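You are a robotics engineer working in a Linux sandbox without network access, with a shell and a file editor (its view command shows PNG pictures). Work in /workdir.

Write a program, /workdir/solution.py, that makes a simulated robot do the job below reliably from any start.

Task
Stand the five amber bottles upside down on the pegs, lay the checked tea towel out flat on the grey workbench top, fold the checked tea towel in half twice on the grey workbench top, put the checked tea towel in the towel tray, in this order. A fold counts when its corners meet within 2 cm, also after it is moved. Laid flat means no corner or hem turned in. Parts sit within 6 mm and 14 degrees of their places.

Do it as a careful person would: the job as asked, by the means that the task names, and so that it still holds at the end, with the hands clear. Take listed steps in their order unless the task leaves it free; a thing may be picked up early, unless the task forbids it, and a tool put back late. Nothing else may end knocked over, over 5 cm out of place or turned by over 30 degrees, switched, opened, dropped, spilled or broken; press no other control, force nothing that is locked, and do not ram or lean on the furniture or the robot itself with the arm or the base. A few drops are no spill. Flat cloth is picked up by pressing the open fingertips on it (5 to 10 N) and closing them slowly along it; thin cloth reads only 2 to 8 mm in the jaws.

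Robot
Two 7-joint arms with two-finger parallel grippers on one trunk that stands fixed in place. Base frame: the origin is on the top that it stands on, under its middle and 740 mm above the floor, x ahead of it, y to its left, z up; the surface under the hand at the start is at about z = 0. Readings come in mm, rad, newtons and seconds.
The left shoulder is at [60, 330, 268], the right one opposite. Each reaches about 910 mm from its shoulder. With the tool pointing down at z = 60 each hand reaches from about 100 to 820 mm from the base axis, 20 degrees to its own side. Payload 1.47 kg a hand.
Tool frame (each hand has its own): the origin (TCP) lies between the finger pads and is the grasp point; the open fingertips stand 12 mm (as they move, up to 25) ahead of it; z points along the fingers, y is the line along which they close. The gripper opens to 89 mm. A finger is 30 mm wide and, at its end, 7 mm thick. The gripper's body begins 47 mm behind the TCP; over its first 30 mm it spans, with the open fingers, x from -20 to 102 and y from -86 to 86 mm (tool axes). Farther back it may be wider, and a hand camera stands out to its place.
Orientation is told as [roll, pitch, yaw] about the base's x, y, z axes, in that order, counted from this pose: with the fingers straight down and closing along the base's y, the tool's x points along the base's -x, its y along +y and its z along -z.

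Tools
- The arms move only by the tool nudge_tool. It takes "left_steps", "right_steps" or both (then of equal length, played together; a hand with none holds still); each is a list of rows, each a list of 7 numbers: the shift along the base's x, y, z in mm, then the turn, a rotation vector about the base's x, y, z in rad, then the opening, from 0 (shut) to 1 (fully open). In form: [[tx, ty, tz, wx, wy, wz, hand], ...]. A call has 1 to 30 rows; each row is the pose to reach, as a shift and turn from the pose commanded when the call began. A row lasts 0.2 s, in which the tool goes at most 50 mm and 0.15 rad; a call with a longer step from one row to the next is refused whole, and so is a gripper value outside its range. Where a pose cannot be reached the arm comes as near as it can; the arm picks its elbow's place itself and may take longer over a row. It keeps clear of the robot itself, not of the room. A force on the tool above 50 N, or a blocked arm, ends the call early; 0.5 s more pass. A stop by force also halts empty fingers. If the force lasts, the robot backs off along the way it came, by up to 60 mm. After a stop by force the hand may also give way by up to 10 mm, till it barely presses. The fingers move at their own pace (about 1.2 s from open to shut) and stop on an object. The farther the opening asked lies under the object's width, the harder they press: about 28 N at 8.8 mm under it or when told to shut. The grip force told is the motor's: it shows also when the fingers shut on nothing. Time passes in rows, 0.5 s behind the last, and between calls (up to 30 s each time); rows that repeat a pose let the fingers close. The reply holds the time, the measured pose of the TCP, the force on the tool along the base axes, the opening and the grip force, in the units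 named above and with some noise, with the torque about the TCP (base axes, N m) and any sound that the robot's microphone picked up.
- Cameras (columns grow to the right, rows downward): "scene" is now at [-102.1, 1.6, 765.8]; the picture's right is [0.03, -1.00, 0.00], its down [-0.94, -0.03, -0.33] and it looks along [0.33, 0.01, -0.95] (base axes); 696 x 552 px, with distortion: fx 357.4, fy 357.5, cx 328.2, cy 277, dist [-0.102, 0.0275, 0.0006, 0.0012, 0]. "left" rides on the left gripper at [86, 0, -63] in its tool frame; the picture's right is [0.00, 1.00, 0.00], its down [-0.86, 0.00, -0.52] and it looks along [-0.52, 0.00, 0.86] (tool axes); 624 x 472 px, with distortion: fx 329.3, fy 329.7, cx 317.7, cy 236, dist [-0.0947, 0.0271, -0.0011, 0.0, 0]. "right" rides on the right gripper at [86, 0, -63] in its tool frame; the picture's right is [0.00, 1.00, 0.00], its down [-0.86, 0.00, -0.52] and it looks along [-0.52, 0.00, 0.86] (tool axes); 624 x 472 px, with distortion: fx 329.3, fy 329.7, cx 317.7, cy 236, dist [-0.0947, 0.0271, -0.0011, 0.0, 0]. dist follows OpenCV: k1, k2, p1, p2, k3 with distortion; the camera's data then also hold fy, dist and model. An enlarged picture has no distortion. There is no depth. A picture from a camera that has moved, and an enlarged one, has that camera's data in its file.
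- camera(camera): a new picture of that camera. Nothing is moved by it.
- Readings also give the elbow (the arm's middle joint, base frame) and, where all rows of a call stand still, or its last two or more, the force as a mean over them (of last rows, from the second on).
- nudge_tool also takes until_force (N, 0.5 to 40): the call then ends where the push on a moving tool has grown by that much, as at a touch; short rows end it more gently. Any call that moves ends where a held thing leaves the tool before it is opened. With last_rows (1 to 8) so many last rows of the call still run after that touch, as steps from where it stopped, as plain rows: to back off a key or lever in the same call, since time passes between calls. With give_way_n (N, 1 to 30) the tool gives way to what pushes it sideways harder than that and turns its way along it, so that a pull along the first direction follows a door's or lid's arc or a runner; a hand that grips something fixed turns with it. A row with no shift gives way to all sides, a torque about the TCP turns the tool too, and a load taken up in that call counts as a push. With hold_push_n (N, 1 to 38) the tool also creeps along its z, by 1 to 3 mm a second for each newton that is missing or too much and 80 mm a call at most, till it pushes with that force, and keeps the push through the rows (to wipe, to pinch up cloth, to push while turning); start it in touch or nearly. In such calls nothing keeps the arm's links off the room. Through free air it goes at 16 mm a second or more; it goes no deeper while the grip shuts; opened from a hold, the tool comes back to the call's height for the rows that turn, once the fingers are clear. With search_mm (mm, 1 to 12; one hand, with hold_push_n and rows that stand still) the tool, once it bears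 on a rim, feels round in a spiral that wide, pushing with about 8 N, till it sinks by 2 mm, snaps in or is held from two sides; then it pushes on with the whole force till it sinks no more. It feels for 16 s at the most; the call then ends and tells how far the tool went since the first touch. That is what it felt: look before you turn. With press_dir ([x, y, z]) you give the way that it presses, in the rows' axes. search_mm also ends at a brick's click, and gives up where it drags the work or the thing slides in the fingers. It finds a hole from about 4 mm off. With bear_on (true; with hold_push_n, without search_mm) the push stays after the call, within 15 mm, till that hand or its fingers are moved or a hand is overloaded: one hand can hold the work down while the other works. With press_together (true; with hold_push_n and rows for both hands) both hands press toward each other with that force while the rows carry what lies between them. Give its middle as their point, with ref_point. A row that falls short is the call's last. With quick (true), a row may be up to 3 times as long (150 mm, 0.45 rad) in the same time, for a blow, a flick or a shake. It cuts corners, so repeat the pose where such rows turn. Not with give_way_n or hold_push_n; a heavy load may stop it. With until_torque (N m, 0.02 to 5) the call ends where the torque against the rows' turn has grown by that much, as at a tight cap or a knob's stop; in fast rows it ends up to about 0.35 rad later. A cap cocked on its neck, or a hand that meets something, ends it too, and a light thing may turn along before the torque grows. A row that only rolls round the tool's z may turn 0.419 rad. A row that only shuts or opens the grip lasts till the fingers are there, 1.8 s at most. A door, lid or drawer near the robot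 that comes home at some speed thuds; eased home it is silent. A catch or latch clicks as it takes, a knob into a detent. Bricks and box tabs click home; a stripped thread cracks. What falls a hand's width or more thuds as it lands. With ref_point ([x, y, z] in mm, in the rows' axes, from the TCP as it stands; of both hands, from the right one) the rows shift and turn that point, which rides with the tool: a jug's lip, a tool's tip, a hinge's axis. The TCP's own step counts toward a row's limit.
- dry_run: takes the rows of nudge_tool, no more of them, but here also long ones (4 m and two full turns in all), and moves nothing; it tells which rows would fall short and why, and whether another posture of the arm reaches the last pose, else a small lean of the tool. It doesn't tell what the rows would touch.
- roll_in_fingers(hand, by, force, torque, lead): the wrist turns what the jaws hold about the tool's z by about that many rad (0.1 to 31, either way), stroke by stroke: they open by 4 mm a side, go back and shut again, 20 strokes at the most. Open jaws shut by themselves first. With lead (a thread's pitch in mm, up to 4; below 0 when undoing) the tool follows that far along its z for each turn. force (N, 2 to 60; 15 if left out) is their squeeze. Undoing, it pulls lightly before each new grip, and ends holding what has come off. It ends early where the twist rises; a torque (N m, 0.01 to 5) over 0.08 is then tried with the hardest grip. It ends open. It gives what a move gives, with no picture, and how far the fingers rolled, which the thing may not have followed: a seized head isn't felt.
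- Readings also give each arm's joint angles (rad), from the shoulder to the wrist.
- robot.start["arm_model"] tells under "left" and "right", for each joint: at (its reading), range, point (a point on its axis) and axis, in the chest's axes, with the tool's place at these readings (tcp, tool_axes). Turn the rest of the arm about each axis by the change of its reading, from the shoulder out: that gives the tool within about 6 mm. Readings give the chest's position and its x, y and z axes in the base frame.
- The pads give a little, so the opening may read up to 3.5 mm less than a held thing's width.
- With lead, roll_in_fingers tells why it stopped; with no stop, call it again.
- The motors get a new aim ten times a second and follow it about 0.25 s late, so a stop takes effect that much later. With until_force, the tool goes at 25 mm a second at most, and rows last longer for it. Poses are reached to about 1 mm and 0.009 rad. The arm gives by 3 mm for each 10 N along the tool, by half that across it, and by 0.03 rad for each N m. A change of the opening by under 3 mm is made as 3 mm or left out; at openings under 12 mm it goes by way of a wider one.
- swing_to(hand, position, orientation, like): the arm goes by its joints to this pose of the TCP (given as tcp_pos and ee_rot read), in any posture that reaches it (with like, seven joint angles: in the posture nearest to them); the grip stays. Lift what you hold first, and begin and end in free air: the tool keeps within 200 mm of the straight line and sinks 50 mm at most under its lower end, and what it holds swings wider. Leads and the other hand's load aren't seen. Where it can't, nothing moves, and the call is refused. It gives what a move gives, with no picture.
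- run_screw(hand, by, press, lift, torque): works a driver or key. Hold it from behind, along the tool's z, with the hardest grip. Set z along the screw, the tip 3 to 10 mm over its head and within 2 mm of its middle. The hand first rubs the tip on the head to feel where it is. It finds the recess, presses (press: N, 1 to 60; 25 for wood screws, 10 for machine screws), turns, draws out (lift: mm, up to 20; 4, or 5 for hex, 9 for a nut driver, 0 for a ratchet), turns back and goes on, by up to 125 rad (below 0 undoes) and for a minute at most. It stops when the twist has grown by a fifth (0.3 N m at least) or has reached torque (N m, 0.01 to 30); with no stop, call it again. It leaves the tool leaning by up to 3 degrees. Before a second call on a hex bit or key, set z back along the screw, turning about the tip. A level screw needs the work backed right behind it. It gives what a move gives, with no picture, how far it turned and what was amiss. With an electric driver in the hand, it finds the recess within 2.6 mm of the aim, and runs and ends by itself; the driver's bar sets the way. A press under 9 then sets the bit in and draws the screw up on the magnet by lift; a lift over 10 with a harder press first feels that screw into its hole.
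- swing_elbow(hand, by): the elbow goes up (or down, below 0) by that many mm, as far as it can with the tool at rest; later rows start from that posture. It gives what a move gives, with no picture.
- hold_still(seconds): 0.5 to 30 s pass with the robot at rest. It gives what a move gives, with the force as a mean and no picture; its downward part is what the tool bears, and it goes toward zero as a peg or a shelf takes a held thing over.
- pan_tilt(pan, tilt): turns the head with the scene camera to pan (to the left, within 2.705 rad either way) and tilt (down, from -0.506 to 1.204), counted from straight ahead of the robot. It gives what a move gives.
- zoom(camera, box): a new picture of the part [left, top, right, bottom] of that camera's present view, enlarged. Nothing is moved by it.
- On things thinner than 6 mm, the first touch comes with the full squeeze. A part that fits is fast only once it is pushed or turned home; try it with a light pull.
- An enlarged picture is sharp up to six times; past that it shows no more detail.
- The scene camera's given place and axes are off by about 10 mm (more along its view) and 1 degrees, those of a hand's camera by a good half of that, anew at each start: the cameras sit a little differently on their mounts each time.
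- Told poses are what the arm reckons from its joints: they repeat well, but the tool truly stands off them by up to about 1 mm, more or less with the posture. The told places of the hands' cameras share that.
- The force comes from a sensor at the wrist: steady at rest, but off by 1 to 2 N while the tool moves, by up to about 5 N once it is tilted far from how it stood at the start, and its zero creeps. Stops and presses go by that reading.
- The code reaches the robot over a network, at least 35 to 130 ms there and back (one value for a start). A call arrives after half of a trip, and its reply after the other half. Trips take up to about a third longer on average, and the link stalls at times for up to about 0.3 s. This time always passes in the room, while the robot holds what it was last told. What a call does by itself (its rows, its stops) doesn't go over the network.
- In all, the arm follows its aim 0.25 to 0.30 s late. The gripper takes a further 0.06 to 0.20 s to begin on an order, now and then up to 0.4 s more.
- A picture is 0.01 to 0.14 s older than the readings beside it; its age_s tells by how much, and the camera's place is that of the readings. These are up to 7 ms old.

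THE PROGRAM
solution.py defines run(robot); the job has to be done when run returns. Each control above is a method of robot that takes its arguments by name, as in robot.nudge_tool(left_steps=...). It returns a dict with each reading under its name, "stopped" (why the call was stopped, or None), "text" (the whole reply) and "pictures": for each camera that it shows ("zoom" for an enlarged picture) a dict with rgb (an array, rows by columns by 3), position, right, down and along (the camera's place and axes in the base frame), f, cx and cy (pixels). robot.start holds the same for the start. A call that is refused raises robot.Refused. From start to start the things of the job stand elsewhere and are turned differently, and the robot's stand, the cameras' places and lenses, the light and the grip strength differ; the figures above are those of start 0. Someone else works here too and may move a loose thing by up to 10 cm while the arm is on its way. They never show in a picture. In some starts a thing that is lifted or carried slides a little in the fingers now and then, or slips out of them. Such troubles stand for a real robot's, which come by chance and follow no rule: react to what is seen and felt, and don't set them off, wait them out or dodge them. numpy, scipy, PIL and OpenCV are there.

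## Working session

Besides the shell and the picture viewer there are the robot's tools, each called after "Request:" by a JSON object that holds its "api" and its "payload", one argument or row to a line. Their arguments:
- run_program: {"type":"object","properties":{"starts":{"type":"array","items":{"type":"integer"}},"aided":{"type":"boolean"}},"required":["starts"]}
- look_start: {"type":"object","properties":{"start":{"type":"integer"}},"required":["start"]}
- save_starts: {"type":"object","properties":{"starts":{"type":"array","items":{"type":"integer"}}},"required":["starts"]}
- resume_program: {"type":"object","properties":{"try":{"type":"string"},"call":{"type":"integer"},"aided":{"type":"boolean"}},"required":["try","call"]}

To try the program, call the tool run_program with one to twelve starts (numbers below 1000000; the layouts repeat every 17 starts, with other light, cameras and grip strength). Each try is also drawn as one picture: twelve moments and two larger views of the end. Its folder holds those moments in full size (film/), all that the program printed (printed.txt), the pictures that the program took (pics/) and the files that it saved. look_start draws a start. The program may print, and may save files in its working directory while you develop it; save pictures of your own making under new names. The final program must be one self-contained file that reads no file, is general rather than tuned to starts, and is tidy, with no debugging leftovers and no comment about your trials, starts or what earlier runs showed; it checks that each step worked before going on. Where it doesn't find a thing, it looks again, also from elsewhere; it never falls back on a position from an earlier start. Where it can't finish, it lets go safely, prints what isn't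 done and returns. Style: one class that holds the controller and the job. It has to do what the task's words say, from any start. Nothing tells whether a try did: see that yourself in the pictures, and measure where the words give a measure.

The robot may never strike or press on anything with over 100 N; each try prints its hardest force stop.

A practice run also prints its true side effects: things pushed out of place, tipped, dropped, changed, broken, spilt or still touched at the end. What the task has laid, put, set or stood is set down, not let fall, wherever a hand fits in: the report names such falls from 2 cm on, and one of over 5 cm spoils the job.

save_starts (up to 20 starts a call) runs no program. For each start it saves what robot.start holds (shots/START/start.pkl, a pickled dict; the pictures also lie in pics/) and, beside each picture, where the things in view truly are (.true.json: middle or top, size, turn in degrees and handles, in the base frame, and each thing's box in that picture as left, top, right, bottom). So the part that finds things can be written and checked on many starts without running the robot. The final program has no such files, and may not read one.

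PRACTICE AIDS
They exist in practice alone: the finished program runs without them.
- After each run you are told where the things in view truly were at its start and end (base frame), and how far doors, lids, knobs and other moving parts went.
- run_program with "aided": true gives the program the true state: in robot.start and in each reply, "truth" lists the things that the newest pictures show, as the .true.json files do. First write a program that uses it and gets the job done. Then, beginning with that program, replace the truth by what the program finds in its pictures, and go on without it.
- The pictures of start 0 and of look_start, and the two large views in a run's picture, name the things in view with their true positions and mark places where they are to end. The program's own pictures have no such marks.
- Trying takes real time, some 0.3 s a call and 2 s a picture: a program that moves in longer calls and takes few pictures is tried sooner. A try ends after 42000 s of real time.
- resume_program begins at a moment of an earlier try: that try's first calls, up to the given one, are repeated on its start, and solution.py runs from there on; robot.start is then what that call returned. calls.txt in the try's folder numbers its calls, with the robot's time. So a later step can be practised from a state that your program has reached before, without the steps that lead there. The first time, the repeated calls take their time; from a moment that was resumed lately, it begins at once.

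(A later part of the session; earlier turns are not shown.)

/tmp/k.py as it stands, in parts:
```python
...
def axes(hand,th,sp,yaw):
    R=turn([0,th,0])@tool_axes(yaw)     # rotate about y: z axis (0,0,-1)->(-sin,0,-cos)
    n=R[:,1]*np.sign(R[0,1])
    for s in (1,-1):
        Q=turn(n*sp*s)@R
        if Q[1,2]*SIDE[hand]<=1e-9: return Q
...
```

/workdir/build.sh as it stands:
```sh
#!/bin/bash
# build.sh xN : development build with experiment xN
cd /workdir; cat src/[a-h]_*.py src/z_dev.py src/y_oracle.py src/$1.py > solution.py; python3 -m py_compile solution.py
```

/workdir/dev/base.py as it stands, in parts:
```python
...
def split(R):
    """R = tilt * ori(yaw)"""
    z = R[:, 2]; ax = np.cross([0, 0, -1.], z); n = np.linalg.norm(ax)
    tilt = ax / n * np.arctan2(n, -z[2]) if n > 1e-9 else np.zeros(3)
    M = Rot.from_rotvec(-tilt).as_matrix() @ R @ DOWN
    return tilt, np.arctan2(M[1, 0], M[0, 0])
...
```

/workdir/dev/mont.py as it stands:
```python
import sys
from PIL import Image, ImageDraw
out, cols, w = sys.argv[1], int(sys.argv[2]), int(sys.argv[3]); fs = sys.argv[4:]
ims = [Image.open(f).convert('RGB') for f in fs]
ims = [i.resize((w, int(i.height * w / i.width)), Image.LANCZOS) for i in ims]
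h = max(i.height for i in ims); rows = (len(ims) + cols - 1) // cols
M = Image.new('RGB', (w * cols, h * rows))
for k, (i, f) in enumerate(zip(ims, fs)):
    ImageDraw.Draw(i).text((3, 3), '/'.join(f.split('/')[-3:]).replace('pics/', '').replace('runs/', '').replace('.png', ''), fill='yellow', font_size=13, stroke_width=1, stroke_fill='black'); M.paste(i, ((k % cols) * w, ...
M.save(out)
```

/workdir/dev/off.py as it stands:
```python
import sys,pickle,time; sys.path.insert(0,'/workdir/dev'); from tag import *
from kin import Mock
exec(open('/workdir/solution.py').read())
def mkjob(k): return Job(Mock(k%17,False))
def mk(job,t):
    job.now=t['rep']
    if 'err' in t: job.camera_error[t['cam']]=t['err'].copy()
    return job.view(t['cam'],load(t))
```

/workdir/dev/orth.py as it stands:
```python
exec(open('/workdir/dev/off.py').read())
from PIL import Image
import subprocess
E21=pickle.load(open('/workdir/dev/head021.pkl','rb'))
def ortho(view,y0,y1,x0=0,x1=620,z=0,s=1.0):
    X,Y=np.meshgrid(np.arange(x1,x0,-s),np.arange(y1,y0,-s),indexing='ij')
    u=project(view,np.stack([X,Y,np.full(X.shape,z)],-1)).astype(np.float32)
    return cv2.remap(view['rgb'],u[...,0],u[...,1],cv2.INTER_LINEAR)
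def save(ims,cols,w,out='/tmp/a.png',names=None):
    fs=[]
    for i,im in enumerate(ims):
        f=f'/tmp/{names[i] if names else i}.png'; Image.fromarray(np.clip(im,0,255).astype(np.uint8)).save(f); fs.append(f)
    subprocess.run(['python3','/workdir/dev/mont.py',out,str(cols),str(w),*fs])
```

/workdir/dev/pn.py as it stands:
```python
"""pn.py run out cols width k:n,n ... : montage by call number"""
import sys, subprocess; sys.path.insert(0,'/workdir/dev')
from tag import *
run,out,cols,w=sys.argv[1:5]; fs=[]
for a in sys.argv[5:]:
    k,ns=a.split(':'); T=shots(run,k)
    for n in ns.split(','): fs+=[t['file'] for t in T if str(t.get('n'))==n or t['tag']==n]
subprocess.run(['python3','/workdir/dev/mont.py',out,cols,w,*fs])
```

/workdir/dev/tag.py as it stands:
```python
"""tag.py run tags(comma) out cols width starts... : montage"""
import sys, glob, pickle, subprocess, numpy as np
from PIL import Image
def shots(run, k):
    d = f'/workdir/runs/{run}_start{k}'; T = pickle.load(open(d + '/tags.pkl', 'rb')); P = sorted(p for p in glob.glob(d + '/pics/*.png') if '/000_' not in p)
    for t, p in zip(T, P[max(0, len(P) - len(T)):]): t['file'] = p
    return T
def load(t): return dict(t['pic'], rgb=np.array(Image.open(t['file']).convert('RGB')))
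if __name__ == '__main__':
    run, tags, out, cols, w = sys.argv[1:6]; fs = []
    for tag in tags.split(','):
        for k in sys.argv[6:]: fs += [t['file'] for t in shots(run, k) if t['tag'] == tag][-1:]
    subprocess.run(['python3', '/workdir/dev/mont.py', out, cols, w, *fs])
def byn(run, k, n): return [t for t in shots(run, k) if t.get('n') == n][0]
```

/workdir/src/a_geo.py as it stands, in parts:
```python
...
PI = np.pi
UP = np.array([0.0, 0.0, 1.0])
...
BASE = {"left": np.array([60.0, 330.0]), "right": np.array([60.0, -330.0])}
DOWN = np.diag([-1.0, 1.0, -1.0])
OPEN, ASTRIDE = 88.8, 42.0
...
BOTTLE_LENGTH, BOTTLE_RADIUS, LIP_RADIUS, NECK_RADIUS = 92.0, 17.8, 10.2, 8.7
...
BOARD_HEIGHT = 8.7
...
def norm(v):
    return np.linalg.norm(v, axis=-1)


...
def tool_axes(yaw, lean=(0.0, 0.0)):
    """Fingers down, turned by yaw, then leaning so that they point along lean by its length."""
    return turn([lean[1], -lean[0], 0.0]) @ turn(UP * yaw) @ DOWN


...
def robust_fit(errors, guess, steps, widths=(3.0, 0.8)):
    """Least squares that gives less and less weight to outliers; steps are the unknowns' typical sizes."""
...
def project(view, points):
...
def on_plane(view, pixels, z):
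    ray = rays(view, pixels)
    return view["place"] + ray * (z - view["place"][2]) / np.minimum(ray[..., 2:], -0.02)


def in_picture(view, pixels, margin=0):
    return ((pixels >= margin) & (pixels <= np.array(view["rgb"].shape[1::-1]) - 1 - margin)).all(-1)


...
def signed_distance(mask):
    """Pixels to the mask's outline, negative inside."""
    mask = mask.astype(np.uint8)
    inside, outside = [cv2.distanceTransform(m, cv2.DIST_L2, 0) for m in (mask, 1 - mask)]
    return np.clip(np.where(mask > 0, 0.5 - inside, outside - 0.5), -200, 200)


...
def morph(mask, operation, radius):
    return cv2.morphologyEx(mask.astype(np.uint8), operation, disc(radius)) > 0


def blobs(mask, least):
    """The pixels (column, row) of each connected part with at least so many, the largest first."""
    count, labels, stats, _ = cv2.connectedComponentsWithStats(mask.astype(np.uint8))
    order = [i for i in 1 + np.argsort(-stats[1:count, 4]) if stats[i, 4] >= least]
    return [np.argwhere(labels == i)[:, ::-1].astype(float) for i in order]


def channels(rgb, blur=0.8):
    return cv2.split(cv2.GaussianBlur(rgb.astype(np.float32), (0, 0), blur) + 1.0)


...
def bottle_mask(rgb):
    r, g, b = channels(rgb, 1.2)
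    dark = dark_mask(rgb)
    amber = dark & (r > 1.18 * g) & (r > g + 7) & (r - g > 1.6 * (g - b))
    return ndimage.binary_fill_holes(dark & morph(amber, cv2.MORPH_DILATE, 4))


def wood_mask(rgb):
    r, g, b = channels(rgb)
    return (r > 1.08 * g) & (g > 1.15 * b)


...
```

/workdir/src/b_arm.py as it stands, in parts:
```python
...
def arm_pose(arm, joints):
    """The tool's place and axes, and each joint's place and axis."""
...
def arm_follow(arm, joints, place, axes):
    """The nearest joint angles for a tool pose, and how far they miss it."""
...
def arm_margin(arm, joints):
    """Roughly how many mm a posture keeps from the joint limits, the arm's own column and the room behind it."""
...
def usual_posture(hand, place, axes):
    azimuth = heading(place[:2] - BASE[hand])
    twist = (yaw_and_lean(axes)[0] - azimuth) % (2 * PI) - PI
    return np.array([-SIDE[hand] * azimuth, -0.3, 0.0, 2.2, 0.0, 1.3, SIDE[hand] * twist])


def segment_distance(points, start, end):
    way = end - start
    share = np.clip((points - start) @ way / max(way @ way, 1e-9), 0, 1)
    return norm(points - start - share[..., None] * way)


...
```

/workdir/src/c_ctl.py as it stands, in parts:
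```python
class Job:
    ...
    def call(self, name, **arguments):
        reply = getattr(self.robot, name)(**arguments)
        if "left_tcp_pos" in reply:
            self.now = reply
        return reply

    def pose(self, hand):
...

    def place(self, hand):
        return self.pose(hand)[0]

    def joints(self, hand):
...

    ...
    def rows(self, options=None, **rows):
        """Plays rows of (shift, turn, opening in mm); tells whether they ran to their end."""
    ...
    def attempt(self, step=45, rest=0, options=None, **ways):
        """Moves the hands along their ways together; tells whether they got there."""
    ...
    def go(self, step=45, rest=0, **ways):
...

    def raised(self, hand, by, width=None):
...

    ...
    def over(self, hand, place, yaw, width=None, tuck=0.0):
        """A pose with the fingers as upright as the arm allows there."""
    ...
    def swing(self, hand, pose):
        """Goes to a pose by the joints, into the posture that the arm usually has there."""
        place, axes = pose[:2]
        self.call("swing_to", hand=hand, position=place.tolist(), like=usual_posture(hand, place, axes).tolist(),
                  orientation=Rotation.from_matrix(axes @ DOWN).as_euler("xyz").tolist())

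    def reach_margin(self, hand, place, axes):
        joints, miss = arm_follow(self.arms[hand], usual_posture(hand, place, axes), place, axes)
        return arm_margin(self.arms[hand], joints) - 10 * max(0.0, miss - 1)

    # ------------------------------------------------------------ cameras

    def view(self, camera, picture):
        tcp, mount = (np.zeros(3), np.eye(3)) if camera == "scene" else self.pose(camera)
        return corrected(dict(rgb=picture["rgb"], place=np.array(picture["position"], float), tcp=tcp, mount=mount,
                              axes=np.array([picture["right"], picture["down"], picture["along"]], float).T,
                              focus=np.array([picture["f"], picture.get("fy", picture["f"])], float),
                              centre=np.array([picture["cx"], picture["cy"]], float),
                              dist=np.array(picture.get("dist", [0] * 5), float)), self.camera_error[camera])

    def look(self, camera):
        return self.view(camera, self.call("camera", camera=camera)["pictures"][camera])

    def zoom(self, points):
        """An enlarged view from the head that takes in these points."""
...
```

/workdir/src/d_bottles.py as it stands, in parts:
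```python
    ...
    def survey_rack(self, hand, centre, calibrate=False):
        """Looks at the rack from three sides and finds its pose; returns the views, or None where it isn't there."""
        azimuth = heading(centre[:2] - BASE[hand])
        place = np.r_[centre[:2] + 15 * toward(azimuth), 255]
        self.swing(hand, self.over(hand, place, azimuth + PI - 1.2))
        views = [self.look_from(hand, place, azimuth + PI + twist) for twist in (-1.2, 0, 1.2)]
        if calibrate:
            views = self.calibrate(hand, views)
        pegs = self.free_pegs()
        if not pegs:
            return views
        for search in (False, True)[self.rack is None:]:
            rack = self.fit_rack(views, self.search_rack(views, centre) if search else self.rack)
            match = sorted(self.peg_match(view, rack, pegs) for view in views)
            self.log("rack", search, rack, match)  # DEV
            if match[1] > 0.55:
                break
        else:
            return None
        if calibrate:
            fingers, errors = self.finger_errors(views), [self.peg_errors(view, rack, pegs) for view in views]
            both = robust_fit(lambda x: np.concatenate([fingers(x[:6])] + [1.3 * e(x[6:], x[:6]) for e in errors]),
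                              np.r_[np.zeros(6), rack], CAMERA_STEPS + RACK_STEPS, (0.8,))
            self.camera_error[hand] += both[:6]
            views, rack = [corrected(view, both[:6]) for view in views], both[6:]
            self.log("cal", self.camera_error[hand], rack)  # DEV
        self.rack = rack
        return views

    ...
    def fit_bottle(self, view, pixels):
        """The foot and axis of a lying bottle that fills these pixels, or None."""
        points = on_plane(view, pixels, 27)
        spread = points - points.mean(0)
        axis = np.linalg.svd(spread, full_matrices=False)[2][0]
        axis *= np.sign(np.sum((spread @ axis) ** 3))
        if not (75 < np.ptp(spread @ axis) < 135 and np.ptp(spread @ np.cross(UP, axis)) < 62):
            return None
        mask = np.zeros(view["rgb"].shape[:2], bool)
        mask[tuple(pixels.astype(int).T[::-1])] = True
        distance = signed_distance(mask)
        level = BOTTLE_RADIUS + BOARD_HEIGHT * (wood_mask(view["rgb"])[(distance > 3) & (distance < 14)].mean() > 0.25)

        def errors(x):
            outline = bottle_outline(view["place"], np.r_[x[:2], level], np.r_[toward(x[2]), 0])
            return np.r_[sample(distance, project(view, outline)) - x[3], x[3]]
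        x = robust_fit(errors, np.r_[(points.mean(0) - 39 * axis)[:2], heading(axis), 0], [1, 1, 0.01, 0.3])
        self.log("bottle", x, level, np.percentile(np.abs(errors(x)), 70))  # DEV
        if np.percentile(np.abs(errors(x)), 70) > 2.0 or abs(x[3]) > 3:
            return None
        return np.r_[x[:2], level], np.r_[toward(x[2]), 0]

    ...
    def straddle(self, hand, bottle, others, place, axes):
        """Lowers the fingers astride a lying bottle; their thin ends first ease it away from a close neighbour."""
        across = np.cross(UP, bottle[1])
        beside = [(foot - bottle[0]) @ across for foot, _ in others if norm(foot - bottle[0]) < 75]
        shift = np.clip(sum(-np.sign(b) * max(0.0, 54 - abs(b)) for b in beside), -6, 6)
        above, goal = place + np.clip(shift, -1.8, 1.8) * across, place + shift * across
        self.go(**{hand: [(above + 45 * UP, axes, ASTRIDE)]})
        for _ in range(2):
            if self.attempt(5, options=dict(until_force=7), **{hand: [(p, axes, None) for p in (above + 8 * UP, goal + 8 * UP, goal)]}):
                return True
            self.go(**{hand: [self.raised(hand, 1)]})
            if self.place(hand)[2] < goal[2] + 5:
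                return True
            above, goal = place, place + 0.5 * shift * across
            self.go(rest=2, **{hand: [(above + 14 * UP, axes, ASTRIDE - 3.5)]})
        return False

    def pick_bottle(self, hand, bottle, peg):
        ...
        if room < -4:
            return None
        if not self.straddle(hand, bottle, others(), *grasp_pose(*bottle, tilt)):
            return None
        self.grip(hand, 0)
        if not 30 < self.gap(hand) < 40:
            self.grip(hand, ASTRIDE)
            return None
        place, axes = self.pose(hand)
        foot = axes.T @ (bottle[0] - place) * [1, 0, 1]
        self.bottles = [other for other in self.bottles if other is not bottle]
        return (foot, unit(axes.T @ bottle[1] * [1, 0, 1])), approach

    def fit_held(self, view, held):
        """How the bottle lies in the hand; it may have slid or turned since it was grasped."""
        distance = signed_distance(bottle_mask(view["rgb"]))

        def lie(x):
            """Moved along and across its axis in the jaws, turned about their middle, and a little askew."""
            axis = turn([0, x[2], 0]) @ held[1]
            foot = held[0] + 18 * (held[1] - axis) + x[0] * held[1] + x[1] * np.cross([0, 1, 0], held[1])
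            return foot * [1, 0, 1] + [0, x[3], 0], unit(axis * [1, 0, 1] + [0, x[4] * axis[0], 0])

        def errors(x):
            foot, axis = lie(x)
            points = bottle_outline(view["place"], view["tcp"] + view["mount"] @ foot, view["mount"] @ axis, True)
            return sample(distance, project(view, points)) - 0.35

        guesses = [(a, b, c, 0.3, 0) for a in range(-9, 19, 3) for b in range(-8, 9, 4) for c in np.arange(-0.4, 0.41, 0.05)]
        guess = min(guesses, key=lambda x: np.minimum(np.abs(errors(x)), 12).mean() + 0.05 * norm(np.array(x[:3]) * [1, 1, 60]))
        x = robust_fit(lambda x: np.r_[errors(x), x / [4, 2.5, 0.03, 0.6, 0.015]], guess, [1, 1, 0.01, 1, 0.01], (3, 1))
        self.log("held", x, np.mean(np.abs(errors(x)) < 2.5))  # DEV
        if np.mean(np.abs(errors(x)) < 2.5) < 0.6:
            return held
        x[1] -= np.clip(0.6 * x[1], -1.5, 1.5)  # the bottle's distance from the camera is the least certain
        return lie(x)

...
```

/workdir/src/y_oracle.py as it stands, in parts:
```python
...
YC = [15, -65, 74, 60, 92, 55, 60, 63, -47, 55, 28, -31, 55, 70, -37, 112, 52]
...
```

```bash
cd /workdir && grep "^#" runs/023_start8/log.txt | sed -n 76,106p | sed 's/ r[0-9]* / /' | cut -c1-170; grep "plan\|order" runs/023_start8/log.txt; grep -B3 -A2 "blocked" runs/023_start11/log.txt | cut -c1-330; python3 dev/pn.py 023 /tmp/a.png 2 624 2:31,34
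```

```text
#76 thread_bottle camer t=119.7  
#77 thread_bottle nudge t=123.7  r[225.8, -441.9, 185.3][-0.063, -0.753, 2.921] F[-0.1, -0.1, -0.5] w36.0 q[-0.26, -0.21, -0.2, 2.44, -0.13, 1.66, -0.15]
#78 thread_bottle camer t=123.7  
#79 lower nudge t=125.3  r[226.9, -440.5, 180.3][-0.063, -0.753, 2.921] F[0.0, -0.1, -0.5] w36.0 q[-0.26, -0.2, -0.2, 2.44, -0.12, 1.65, -0.15]
#80 lower nudge t=127.8  r[230.9, -441.2, 160.6][-0.056, -0.761, 2.916] F[-0.4, 0.1, -0.6] w36.0 q[-0.26, -0.14, -0.2, 2.45, -0.12, 1.59, -0.14]
#81 lower nudge t=129.8  r[237.2, -440.6, 128.1][-0.056, -0.761, 2.916] F[0.2, -0.2, -0.5] w36.0 q[-0.25, -0.06, -0.2, 2.47, -0.1, 1.48, -0.14]
#82 lower nudge t=131.5  r[238.2, -441.5, 121.2][-0.056, -0.761, 2.916] F[0.1, -0.1, -0.4] w36.0 q[-0.25, -0.04, -0.2, 2.47, -0.1, 1.46, -0.14]
#83 stand_bottle nudge t=132.5  r[238.2, -441.5, 121.2][-0.056, -0.761, 2.916] F[0.2, -0.3, 0.4] w42.0 q[-0.25, -0.04, -0.2, 2.47, -0.1, 1.46, -0.14]
#84 stand_bottle nudge t=134.4  r[216.3, -441.8, 238.0][-0.056, -0.759, 2.916] F[0.5, -0.3, -0.2] w42.0 q[-0.26, -0.3, -0.19, 2.36, -0.14, 1.83, -0.16]
#85 stand_bottle nudge t=136.0  r[216.5, -441.8, 237.9][-0.056, -0.761, 2.916] F[0.1, -0.1, -0.3] w88.8 q[-0.26, -0.3, -0.19, 2.36, -0.14, 1.83, -0.16]
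#86 survey_rack swing t=138.4  r[248.9, -362.1, 255.2][0.527, -0.103, 1.742] F[0.1, -0.2, -0.3] w88.8 q[-0.33, -0.52, 0.19, 2.43, 0.0, 1.76, 1.18]
#87 survey_rack nudge t=139.4  r[247.9, -362.4, 255.1][0.529, -0.105, 1.745] F[-0.1, -0.3, -0.2] w88.8 q[-0.33, -0.52, 0.19, 2.43, -0.0, 1.76, 1.18]
#88 survey_rack camer t=139.4  
#89 survey_rack nudge t=142.2  r[248.4, -361.9, 254.7][0.103, -0.527, 2.949] F[0.1, 0.0, -0.1] w88.8 q[-0.07, -0.51, -0.02, 2.43, -0.06, 1.76, 0.08]
#90 survey_rack camer t=142.2  
#91 survey_rack nudge t=145.0  r[248.9, -361.9, 254.9][-0.478, -0.269, -2.044] F[0.0, -0.1, -0.1] w88.8 q[0.18, -0.52, -0.23, 2.42, -0.11, 1.77, -1.02]
#92 survey_rack camer t=145.0  
#93 pick_bottle swing t=147.7  r[416.9, -386.8, 239.4][0.002, 0.0, -3.138] F[0.0, -0.1, -0.5] w88.8 q[-0.15, -0.37, -0.01, 2.38, -0.0, 1.14, -0.16]
#94 pick_bottle nudge t=149.6  r[416.4, -386.3, 120.5][0.002, 0.625, -3.131] F[0.1, -0.1, -0.1] w50.0 q[0.26, -0.39, -0.44, 3.08, 0.21, -0.2, -0.44]
#95 pick_bottle camer t=149.6  
#96 straddle nudge t=151.4  r[417.1, -388.1, 91.2][0.0, 0.633, -3.123] F[-0.1, 0.0, 0.4] w42.0 q[0.67, -0.25, -0.94, 3.08, 0.0, -0.39, -0.35]
#97 straddle nudge t=154.3  r[416.6, -388.5, 45.1][0.0, 0.626, -3.129] F[-0.2, -0.3, 0.2] w42.0 q[1.82, -0.32, -2.08, 3.03, 0.1, -0.65, -0.47]
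#98 pick_bottle nudge t=155.5  r[416.6, -388.5, 45.3][0.0, 0.626, -3.129] F[0.2, 0.3, 0.4] w36.0 q[1.82, -0.32, -2.08, 3.03, 0.1, -0.65, -0.47]
#99 rise nudge t=158.4  r[416.0, -389.0, 249.7][-0.005, 0.002, -3.133] F[-0.1, 0.0, -0.6] w36.0 q[0.97, 0.66, -1.66, 1.88, -2.46, -1.38, 2.26]
#100 thread_bottle nudge t=160.4  r[219.1, -384.8, 249.4][-0.005, -0.754, -3.134] F[0.2, -0.1, -0.7] w36.0 q[1.05, 0.76, -1.66, 2.22, -2.94, -1.6, 2.21]
#101 thread_bottle camer t=160.4  
#102 thread_bottle nudge t=164.3  r[230.3, -384.3, 185.6][0.014, -0.742, 3.128] F[0.0, -0.3, -0.6] w36.0 q[0.94, 0.86, -1.49, 2.25, -2.8, -1.49, 2.21]
#103 thread_bottle camer t=164.3  
#104 lower nudge t=165.6  r[232.3, -385.2, 180.2][0.009, -0.733, 3.139] F[0.0, 0.0, -0.8] w36.0 q[0.94, 0.86, -1.48, 2.25, -2.79, -1.47, 2.2]
#105 lower nudge t=168.1  r[235.1, -384.4, 160.3][-0.002, -0.736, 3.138] F[-0.2, -0.4, -0.6] w36.0 q[0.89, 0.89, -1.42, 2.24, -2.74, -1.45, 2.19]
#106 lower nudge t=170.1  r[242.1, -385.2, 127.5][0.011, -0.733, 3.13] F[0.0, -0.1, -0.6] w36.0 q[0.84, 0.95, -1.34, 2.23, -2.67, -1.4, 2.19]
   order [0, 1, 2, 3, 4] [1.0, 7.0, 13.0, 16.0, 16.0]
   order [4, 3, 2, 1, 0] [1.0, 7.0, 13.0, 16.0, 16.0]
   order [0, 1, 2, 3, 4] [16.0, 16.0, 13.0, 7.0, 1.0]
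   order [4, 3, 2, 1, 0] [16.0, 16.0, 13.0, 7.0, 1.0]
   plan 0 -0.53 [36.0, 129.14]
   order [0, 1, 2, 3, 4] [11.0, 7.0, 13.0, 16.0, 16.0]
   order [4, 3, 2, 1, 0] [11.0, 7.0, 13.0, 16.0, 16.0]
   order [0, 1, 2, 3, 4] [16.0, 16.0, 13.0, 7.0, 11.0]
   order [4, 3, 2, 1, 0] [16.0, 16.0, 13.0, 7.0, 11.0]
   plan 0 9.67 [36.0, 129.14]
   plan 1 5.86 [36.0, 164.96]
   plan 2 11.61 [36.0, 179.99]
   bottle [409.46, -273.13, -0.21, 0.2] 26.5 0.76
   plan 3 16 [31.0, -179.47]
#110 straddle nudge t=166.4 r4  r[410.7, -324.9, 90.2][-0.005, 0.537, 2.93] F[0.1, 0.1, 0.4] w42.0 q[-0.54, -0.31, 0.63, 3.06, -0.11, -0.18, 0.44]
#111 straddle nudge t=168.7 r6 stopped in row 6 (right hand): the arm was blocked (arm near the robot's body); the commanded pose is now the measured one r[410.5, -324.8, 73.2][-0.005, 0.537, 2.932] F[0.1, -0.3, 0.6] w42.0 q[-0.48, -0.14, 0.78, 3.03, 0.54, -0.3, -0.03]
#112 straddle nudge t=169.5 r2  r[410.7, -324.9, 74.3][-0.005, 0.537, 2.93] F[0.1, -0.2, 0.3] w42.0 q[-0.48, -0.15, 0.77, 3.03, 0.53, -0.3, -0.03]
#113 straddle nudge t=171.5 r6  r[410.9, -323.8, 59.6][0.003, 0.543, 2.936] F[0.2, -0.1, 0.1] w38.8 q[-0.45, 0.0, 0.79, 3.0, 0.72, -0.44, -0.18]
```

View /tmp/a.png

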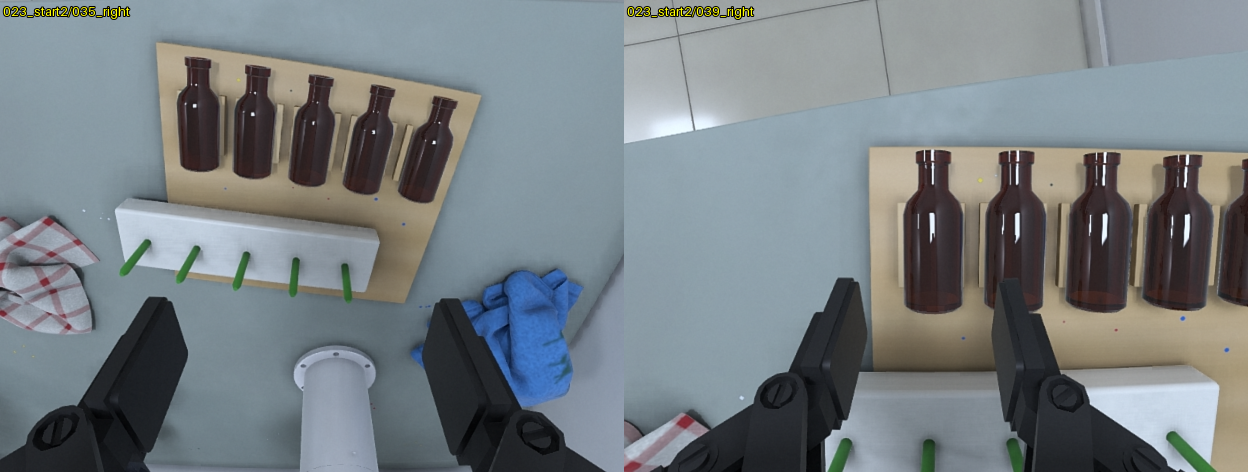

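```bash
cd /workdir && cat > /tmp/t.py <<'E'
exec(open('/workdir/dev/off.py').read())
import re,glob
j=mkjob(4); arm=j.arms['right']; rows=[]
for f in sorted(glob.glob('/workdir/runs/023_*/log.txt')):
    L=[l for l in open(f) if l.startswith('#')]
    for i,l in enumerate(L):
        if 'straddle' in l and 'camer' in L[i-1]:
            m=[re.search(r' r(\[.*?\])(\[.*?\]) F.* q(\[.*\])',x) for x in (L[i-3],L[i-2],L[i],L[i+1])]
            q=[np.array(eval(x[3])) for x in m]; p=np.array(eval(m[2][1]))-[0,0,45]; R=Rotation.from_euler('xyz',eval(m[2][2])).as_matrix()@DOWN
            out=[]
            for up in (0,35,75):
                qq,miss=arm_follow(arm,usual_posture('right',p,R),p+up*UP,R); tcp,tool,places,_=arm_pose(arm,qq)
                hand=np.vstack([tcp-np.outer([0,100,180,250],tool[:,2]),places[5]])
                out+=[round(qq[3],2),round(min(segment_distance(hand,places[1],end).min() for end in (places[1]*[1,1,0],places[2]))), round(arm_margin(arm,qq))]
            rows.append((out[1],f.split('/')[3][9:],round(np.degrees(np.arccos(-R[2,2]))),out,'J3',[x[2] for x in q],'J4',q[3][3],'J6',q[3][5],'blocked' in L[i+1]))
for r in sorted(rows)[:22]: print(*[np.array(x).tolist() if isinstance(x,list) else x for x in r[1:]])
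E
python3 /tmp/t.py
```

```text
4 18 [3.11, 147.0, -1.0, 3.11, 148.0, -1.0, 3.07, 159.0, 11.0] J3 [0.26, 0.34, 0.36, 0.42] J4 3.11 J6 -0.02 False
11 36 [3.07, 149.0, 13.0, 3.1, 148.0, 3.0, 3.1, 150.0, 2.0] J3 [-0.05, -0.51, -0.94, -1.97] J4 3.06 J6 -0.64 False
6 31 [3.08, 150.0, 9.0, 3.12, 145.0, -3.0, 3.11, 148.0, -1.0] J3 [-0.07, -0.19, -0.33, -0.62] J4 3.09 J6 -0.53 False
6 31 [3.08, 151.0, 10.0, 3.1, 152.0, 4.0, 3.09, 154.0, 6.0] J3 [0.07, 0.3, 0.53, 0.69] J4 3.04 J6 -0.52 False
10 26 [3.08, 152.0, 8.0, 3.1, 152.0, 3.0, 3.08, 157.0, 9.0] J3 [0.06, 0.12, 0.1, 0.34] J4 3.08 J6 -0.33 False
15 31 [3.07, 152.0, 12.0, 3.11, 146.0, -2.0, 3.11, 149.0, 0.0] J3 [-0.01, -0.06, -0.38, -0.93] J4 3.07 J6 -0.54 False
14 31 [3.07, 153.0, 12.0, 3.1, 151.0, 3.0, 3.09, 153.0, 5.0] J3 [0.0, 0.07, 0.21, 0.41] J4 3.07 J6 -0.52 False
11 31 [3.06, 154.0, 14.0, 3.1, 152.0, 4.0, 3.09, 154.0, 5.0] J3 [0.03, 0.13, 0.26, 0.47] J4 3.07 J6 -0.52 False
11 31 [3.06, 154.0, 14.0, 3.1, 152.0, 4.0, 3.09, 154.0, 6.0] J3 [-0.01, -0.11, -0.25, -0.45] J4 3.06 J6 -0.51 False
4 14 [3.09, 154.0, 5.0, 3.08, 157.0, 9.0, 3.04, 170.0, 15.0] J3 [-0.23, -0.25, -0.26, -0.22] J4 3.08 J6 0.09 False
16 26 [3.08, 155.0, 10.0, 3.08, 157.0, 8.0, 3.07, 161.0, 13.0] J3 [0.13, 0.27, 0.36, -0.03] J4 2.74 J6 0.02 False
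14 31 [3.06, 156.0, 15.0, 3.09, 153.0, 5.0, 3.09, 155.0, 7.0] J3 [-0.03, -0.14, -0.29, -0.54] J4 3.06 J6 -0.52 False
4 22 [3.08, 156.0, 8.0, 3.09, 154.0, 5.0, 3.06, 162.0, 13.0] J3 [0.25, 0.44, 0.5, -0.63] J4 2.92 J6 0.19 False
15 26 [3.06, 158.0, 13.0, 3.08, 158.0, 10.0, 3.06, 163.0, 15.0] J3 [0.0, 0.04, 0.0, 0.13] J4 3.06 J6 -0.32 False
6 26 [3.07, 158.0, 13.0, 3.08, 158.0, 9.0, 3.06, 163.0, 14.0] J3 [-0.0, 0.02, 0.07, 0.31] J4 3.06 J6 -0.33 False
1 36 [3.03, 159.0, 24.0, 3.06, 159.0, 14.0, 3.07, 159.0, 10.0] J3 [0.01, -0.13, -0.16, -0.18] J4 3.03 J6 -0.7 False
16 31 [3.05, 161.0, 17.0, 3.06, 162.0, 14.0, 3.06, 164.0, 15.0] J3 [0.12, 0.48, -0.34, -0.39] J4 2.77 J6 0.18 False
14 31 [3.04, 162.0, 20.0, 3.06, 163.0, 15.0, 3.05, 165.0, 17.0] J3 [0.0, 0.32, 0.61, 0.81] J4 3.0 J6 -0.54 False
16 22 [3.06, 162.0, 15.0, 3.06, 162.0, 14.0, 3.04, 170.0, 22.0] J3 [0.05, 0.07, 0.08, 0.23] J4 3.06 J6 -0.19 False
10 26 [3.05, 163.0, 18.0, 3.05, 165.0, 16.0, 3.04, 169.0, 21.0] J3 [0.08, 0.25, 0.36, -0.16] J4 2.74 J6 0.02 False
11 31 [3.04, 163.0, 21.0, 3.06, 164.0, 16.0, 3.05, 166.0, 18.0] J3 [0.09, 0.35, 0.63, 0.78] J4 3.03 J6 -0.3 True
14 31 [3.03, 164.0, 22.0, 3.05, 165.0, 17.0, 3.04, 168.0, 19.0] J3 [-0.03, -0.34, -0.66, -1.76] J4 3.03 J6 -0.44 False
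```

```bash
cd /workdir && python3 - <<'E'
p='src/a_geo.py'; s=open(p).read()
s=s.replace('''def wood_mask(rgb):
    r, g, b = channels(rgb)
    return (r > 1.08 * g) & (g > 1.15 * b)
''','''def usual_grey(colours):
    """The middling colour of the bright, nearly grey ones among these."""
    colours = np.reshape(colours, (-1, 3)).astype(float)
    return np.median(colours[(np.ptp(colours, axis=1) < 0.3 * colours[:, 1]) & (colours[:, 1] > 60)], 0)


def tints(rgb, grey, blur=0.8):
    """How much redder than green, greener than blue and lighter each pixel is than the grey, as logarithms."""
    r, g, b = [np.log(channel / (level + 1)) for channel, level in zip(channels(rgb, blur), grey)]
    return r - g, g - b, g


def wood_mask(rgb):
    red, yellow, light = tints(rgb, usual_grey(rgb))
    return (red > 0.08) & (yellow > 0.17) & (yellow > 0.7 * red) & (light > -0.9)
''')
open(p,'w').write(s)
p='src/c_ctl.py'; s=open(p).read()
s=s.replace('''        place, axes = pose[:2]
        self.call("swing_to", hand=hand, position=place.tolist(), like=usual_posture(hand, place, axes).tolist(),
                  orientation=Rotation.from_matrix(axes @ DOWN).as_euler("xyz").tolist())
''','''        place, axes = pose[:2]
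        like = arm_follow(self.arms[hand], usual_posture(hand, place, axes), place, axes)[0]
        goal = dict(hand=hand, position=place.tolist(), like=like.tolist(), orientation=Rotation.from_matrix(axes @ DOWN).as_euler("xyz").tolist())
        try:
            self.call("swing_to", **goal)
        except self.robot.Refused:
            self.straighten(hand)
            self.call("swing_to", **goal)

    def straighten(self, hand):
        """Holds the hand out high with its wrist straight, from where the wrist can bend either way."""
        self.log("straighten")  # DEV
        out = self.over(hand, [*(BASE[hand] + [470, 0]), 330], PI)
        self.attempt(**{hand: [self.raised(hand, max(0, 300 - self.place(hand)[2])), out]})
        self.raise_elbow(hand)
        self.attempt(**{hand: [(out[0] + [90, 0, 0], tool_axes(PI, np.array([1.0, 0.0])), None)]})

    def raise_elbow(self, hand):
        """Brings an elbow that has drifted aside back over the arm, with the tool at rest."""
        if abs(self.joints(hand)[2]) > 0.45:
            self.call("swing_elbow", hand=hand, by=200)
''')
open(p,'w').write(s)
p='src/d_bottles.py'; s=open(p).read()
s=s.replace('''        self.go(**{hand: [(above + 45 * UP, axes, ASTRIDE)]})
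        for _ in range(2):''','''        self.go(**{hand: [(above + 45 * UP, axes, ASTRIDE)]})
        self.raise_elbow(hand)
        for _ in range(2):''')
s=s.replace('''            if self.place(hand)[2] < goal[2] + 5:''','''            if self.place(hand)[2] < goal[2] + 5 + BOTTLE_RADIUS + BOARD_HEIGHT - bottle[0][2]:''')
s=s.replace('''        place, axes = self.pose(hand)
        foot = axes.T @ (bottle[0] - place) * [1, 0, 1]
''','''        place, axes = self.pose(hand)
        foot = axes.T @ (bottle[0] - place) * [1, 0, 1]
        self.raise_elbow(hand)
''')
s=s.replace('''        guesses = [(a, b, c, 0.3, 0) for a in range(-9, 19, 3) for b in range(-8, 9, 4) for c in np.arange(-0.4, 0.41, 0.05)]
        guess = min(guesses, key=lambda x: np.minimum(np.abs(errors(x)), 12).mean() + 0.05 * norm(np.array(x[:3]) * [1, 1, 60]))
        x = robust_fit(lambda x: np.r_[errors(x), x / [4, 2.5, 0.03, 0.6, 0.015]], guess, [1, 1, 0.01, 1, 0.01], (3, 1))
''','''        def refined(guess):
            return robust_fit(lambda x: np.r_[errors(x), x / [4, 2.5, 0.03, 0.6, 0.015]], guess, [1, 1, 0.01, 1, 0.01], (3, 1))

        def cost(x):
            return np.minimum(np.abs(errors(x)), 12).mean() + 0.05 * norm(np.array(x[:3]) * [1, 1, 60])

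        guesses = [(a, b, c, 0.3, 0) for a in range(-9, 19, 3) for b in range(-8, 9, 4) for c in np.arange(-0.4, 0.41, 0.05)]
        x = min(refined(np.zeros(5)), refined(min(guesses, key=cost)), key=cost)
''')
open(p,'w').write(s)
E
./build.sh x1; cat > /tmp/t.py <<'E'
exec(open('/workdir/dev/orth.py').read())
ims=[]
for k in [1,8,12,3,10,4,6,11,2,14,15,16]:
    j=mkjob(k); out=[]
    for t in shots('023',k):
        if t['tag'] in('pick_bottle','find_bottles') and t['cam']=='right':
            v=mk(j,t); w=wood_mask(v['rgb']); m=morph(bottle_mask(v['rgb']),cv2.MORPH_OPEN,2)
            for px in blobs(m,700):
                mask=np.zeros(m.shape,bool); mask[tuple(px.astype(int).T[::-1])]=True; d=signed_distance(mask)
                if 380<on_plane(v,px.mean(0),27)[0] and in_picture(v,px,2).all(): out.append(w[(d>3)&(d<14)].mean())
    print(k,np.round(np.percentile(out,[0,10,50]),2))
E
python3 /tmp/t.py
```

```text
1 [0.36 0.39 0.66]
8 [0.23 0.31 0.57]
12 [0.49 0.51 0.66]
3 [0.32 0.36 0.48]
10 [0.53 0.66 0.84]
4 [0.65 0.67 0.82]
6 [0.48 0.51 0.73]
11 [0.33 0.45 0.61]
2 [0.38 0.4  0.86]
14 [0.41 0.44 0.57]
15 [0.56 0.71 0.86]
16 [0.48 0.6  0.76]
```

```bash
cd /workdir && sed -i 's/(distance < 14)\].mean() > 0.25/(distance < 14)].mean() > 0.15/' src/d_bottles.py && cat > src/b_cloth.py <<'E'


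# ---------------------------------------------------------------- the bench seen from above

def plan_view(view, z=0.0):
    """The picture laid on the level z, one pixel to the mm: columns along x and rows along y from PLAN_ORIGIN."""
    x, y = np.meshgrid(*[start + np.arange(size) for start, size in zip(PLAN_ORIGIN, PLAN_SIZE)])
    pixels = project(view, np.dstack([x, y, np.full(x.shape, z)]))
    return cv2.remap(view["rgb"], pixels.astype(np.float32), None, cv2.INTER_LINEAR)


def stripe_mask(plan, grey):
    red, yellow, light = tints(plan, grey, 1.2)
    return morph((red > 0.15) & (red - yellow > 0.16) & (light > -1.1), cv2.MORPH_OPEN, 1)


def towel_mask(plan, grey):
    """The red stripes and the white cloth between and beside them."""
    red, yellow, light = tints(plan, grey, 1.5)
    stripes = np.zeros(red.shape, bool)
    for pixels in blobs(stripe_mask(plan, grey), 150):
        stripes[tuple(pixels.astype(int).T[::-1])] = True
    near = signed_distance(stripes)
    white = (red - yellow + 0.2 * np.clip(light, 0, 0.2) > 0.055) & (red > 0.015) & (light > -0.9)
    mask = morph(morph(stripes | white & (near < 46), cv2.MORPH_CLOSE, 2), cv2.MORPH_OPEN, 2)
    return ndimage.binary_fill_holes(ndimage.binary_propagation(stripes & mask, mask=mask))
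E
sed -i 's/^CAMERA_STEPS/PLAN_ORIGIN, PLAN_SIZE = np.array([0.0, -600.0]), (660, 1300)\nCAMERA_STEPS/' src/a_geo.py; ./build.sh x1; cat > dev/tm.py <<'E'
"""tm.py run tag starts : towel mask outlines"""
exec(open('/workdir/dev/orth.py').read())
def bench_grey(view):
    p=plan_view(view); return usual_grey(p[300:1100,280:500])
def crop(im,y0,y1,x0=20,x1=620): return im[y0+600:y1+600,x0:x1].transpose(1,0,2)[::-1,::-1]
def outline(im,mask,c=(0,255,0)):
    im=im.copy(); cv2.drawContours(im,cv2.findContours(mask.astype(np.uint8),cv2.RETR_LIST,cv2.CHAIN_APPROX_NONE)[0],-1,c,1); return im
if __name__=='__main__':
    run,tags=sys.argv[1:3]; ims=[]; names=[]
    for k in map(int,sys.argv[3:]):
        j=mkjob(k); T=shots(run,k); g=bench_grey(mk(j,[t for t in T if t['tag'] in('scene','bench')][0]))
        for tag in tags.split(','):
            for t in [t for t in T if t['tag']==tag][-1:]:
                p=plan_view(mk(j,t)); m=towel_mask(p,g); y=YC[k%17]
                ims.append(crop(outline(p,m),y-230,y+230)); names.append(f'{k}{tag}')
    save(ims,min(6,len(ims)),330 if len(ims)>4 else 460,names=names)
E
python3 dev/tm.py 020 heap 13 9 5 3 2 7 12 0 1 8 11 14
```

```text
(no output)
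```

View /tmp/a.png

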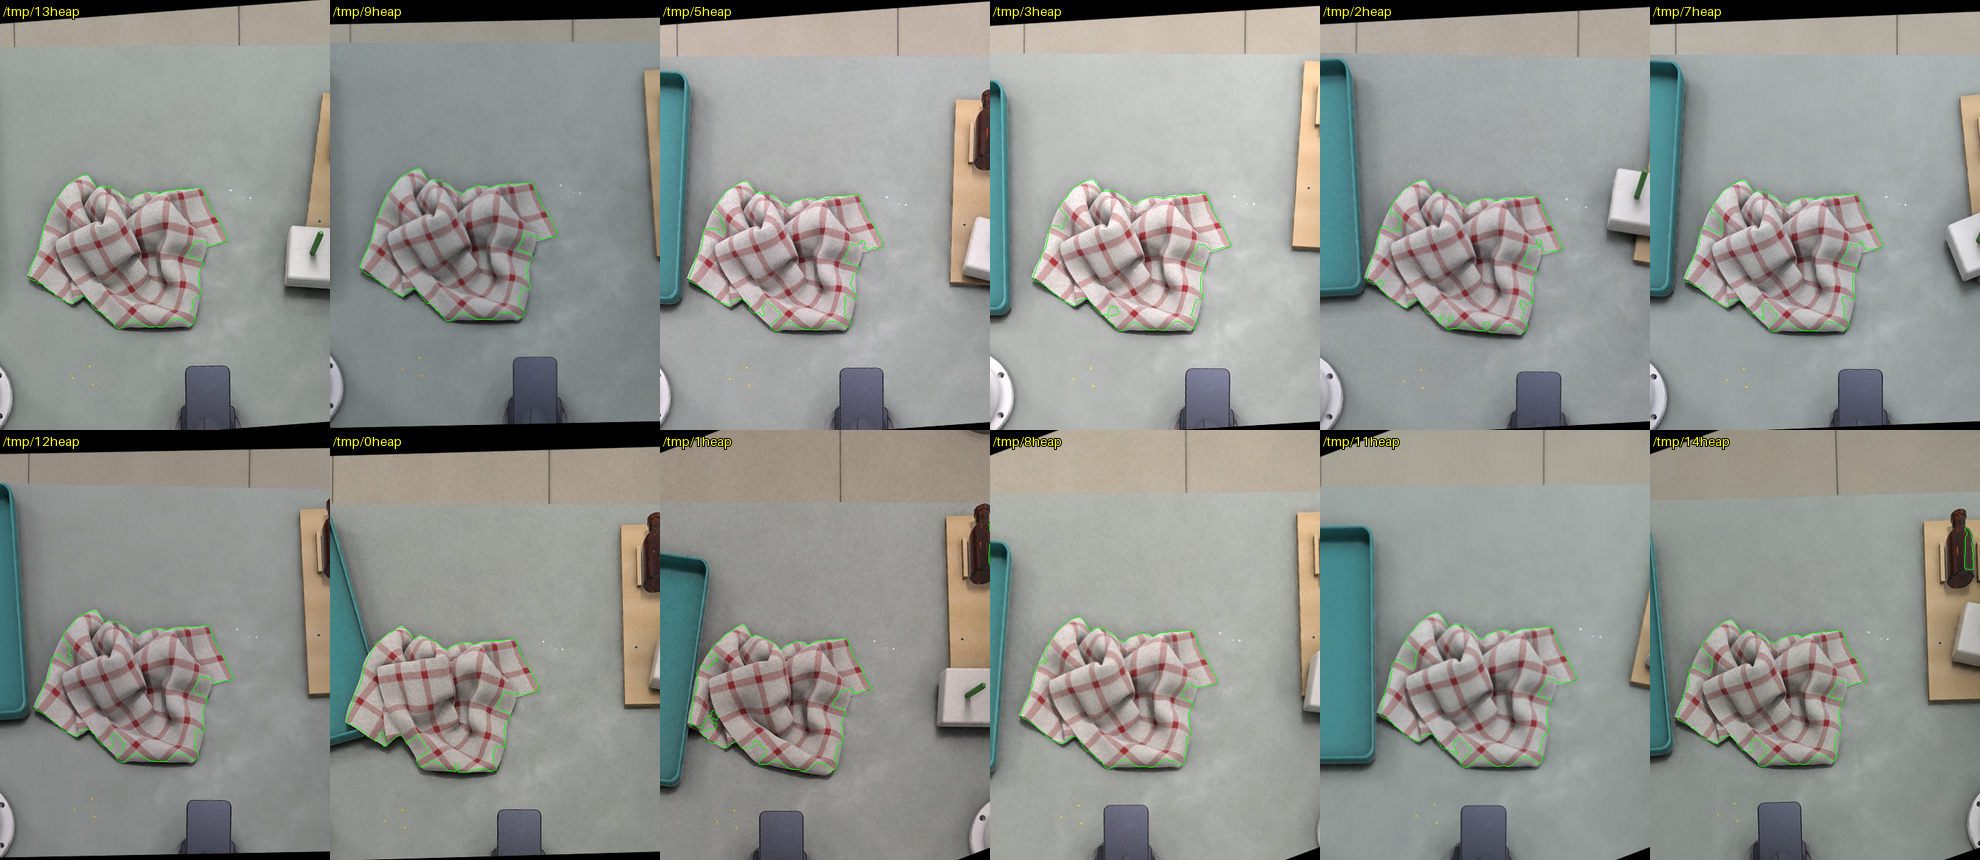

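```bash
cd /workdir && cat > /tmp/t.py <<'E'
import sys; sys.argv=['']; __name__='x'
exec(open('/workdir/dev/tm.py').read())
ims=[]
for k,tag in [(2,'heap'),(5,'laid'),(9,'tip')]:
    j=mkjob(k); T=shots('020',k); g=bench_grey(mk(j,[t for t in T if t['tag'] in('scene','bench')][0]))
    t=[t for t in T if t['tag']==tag][-1]; p=plan_view(mk(j,t)); y=YC[k]
    red,yel,li=tints(p,g,1.5)
    for f in (p,np.dstack([128+red*1500]*3),np.dstack([128+yel*1500]*3),np.dstack([128+(red-yel)*1500]*3)): ims.append(crop(np.clip(f,0,255).astype(np.uint8),y-230,y+230,120,580))
save(ims,4,400)
E
python3 /tmp/t.py
```

```text
(no output)
```

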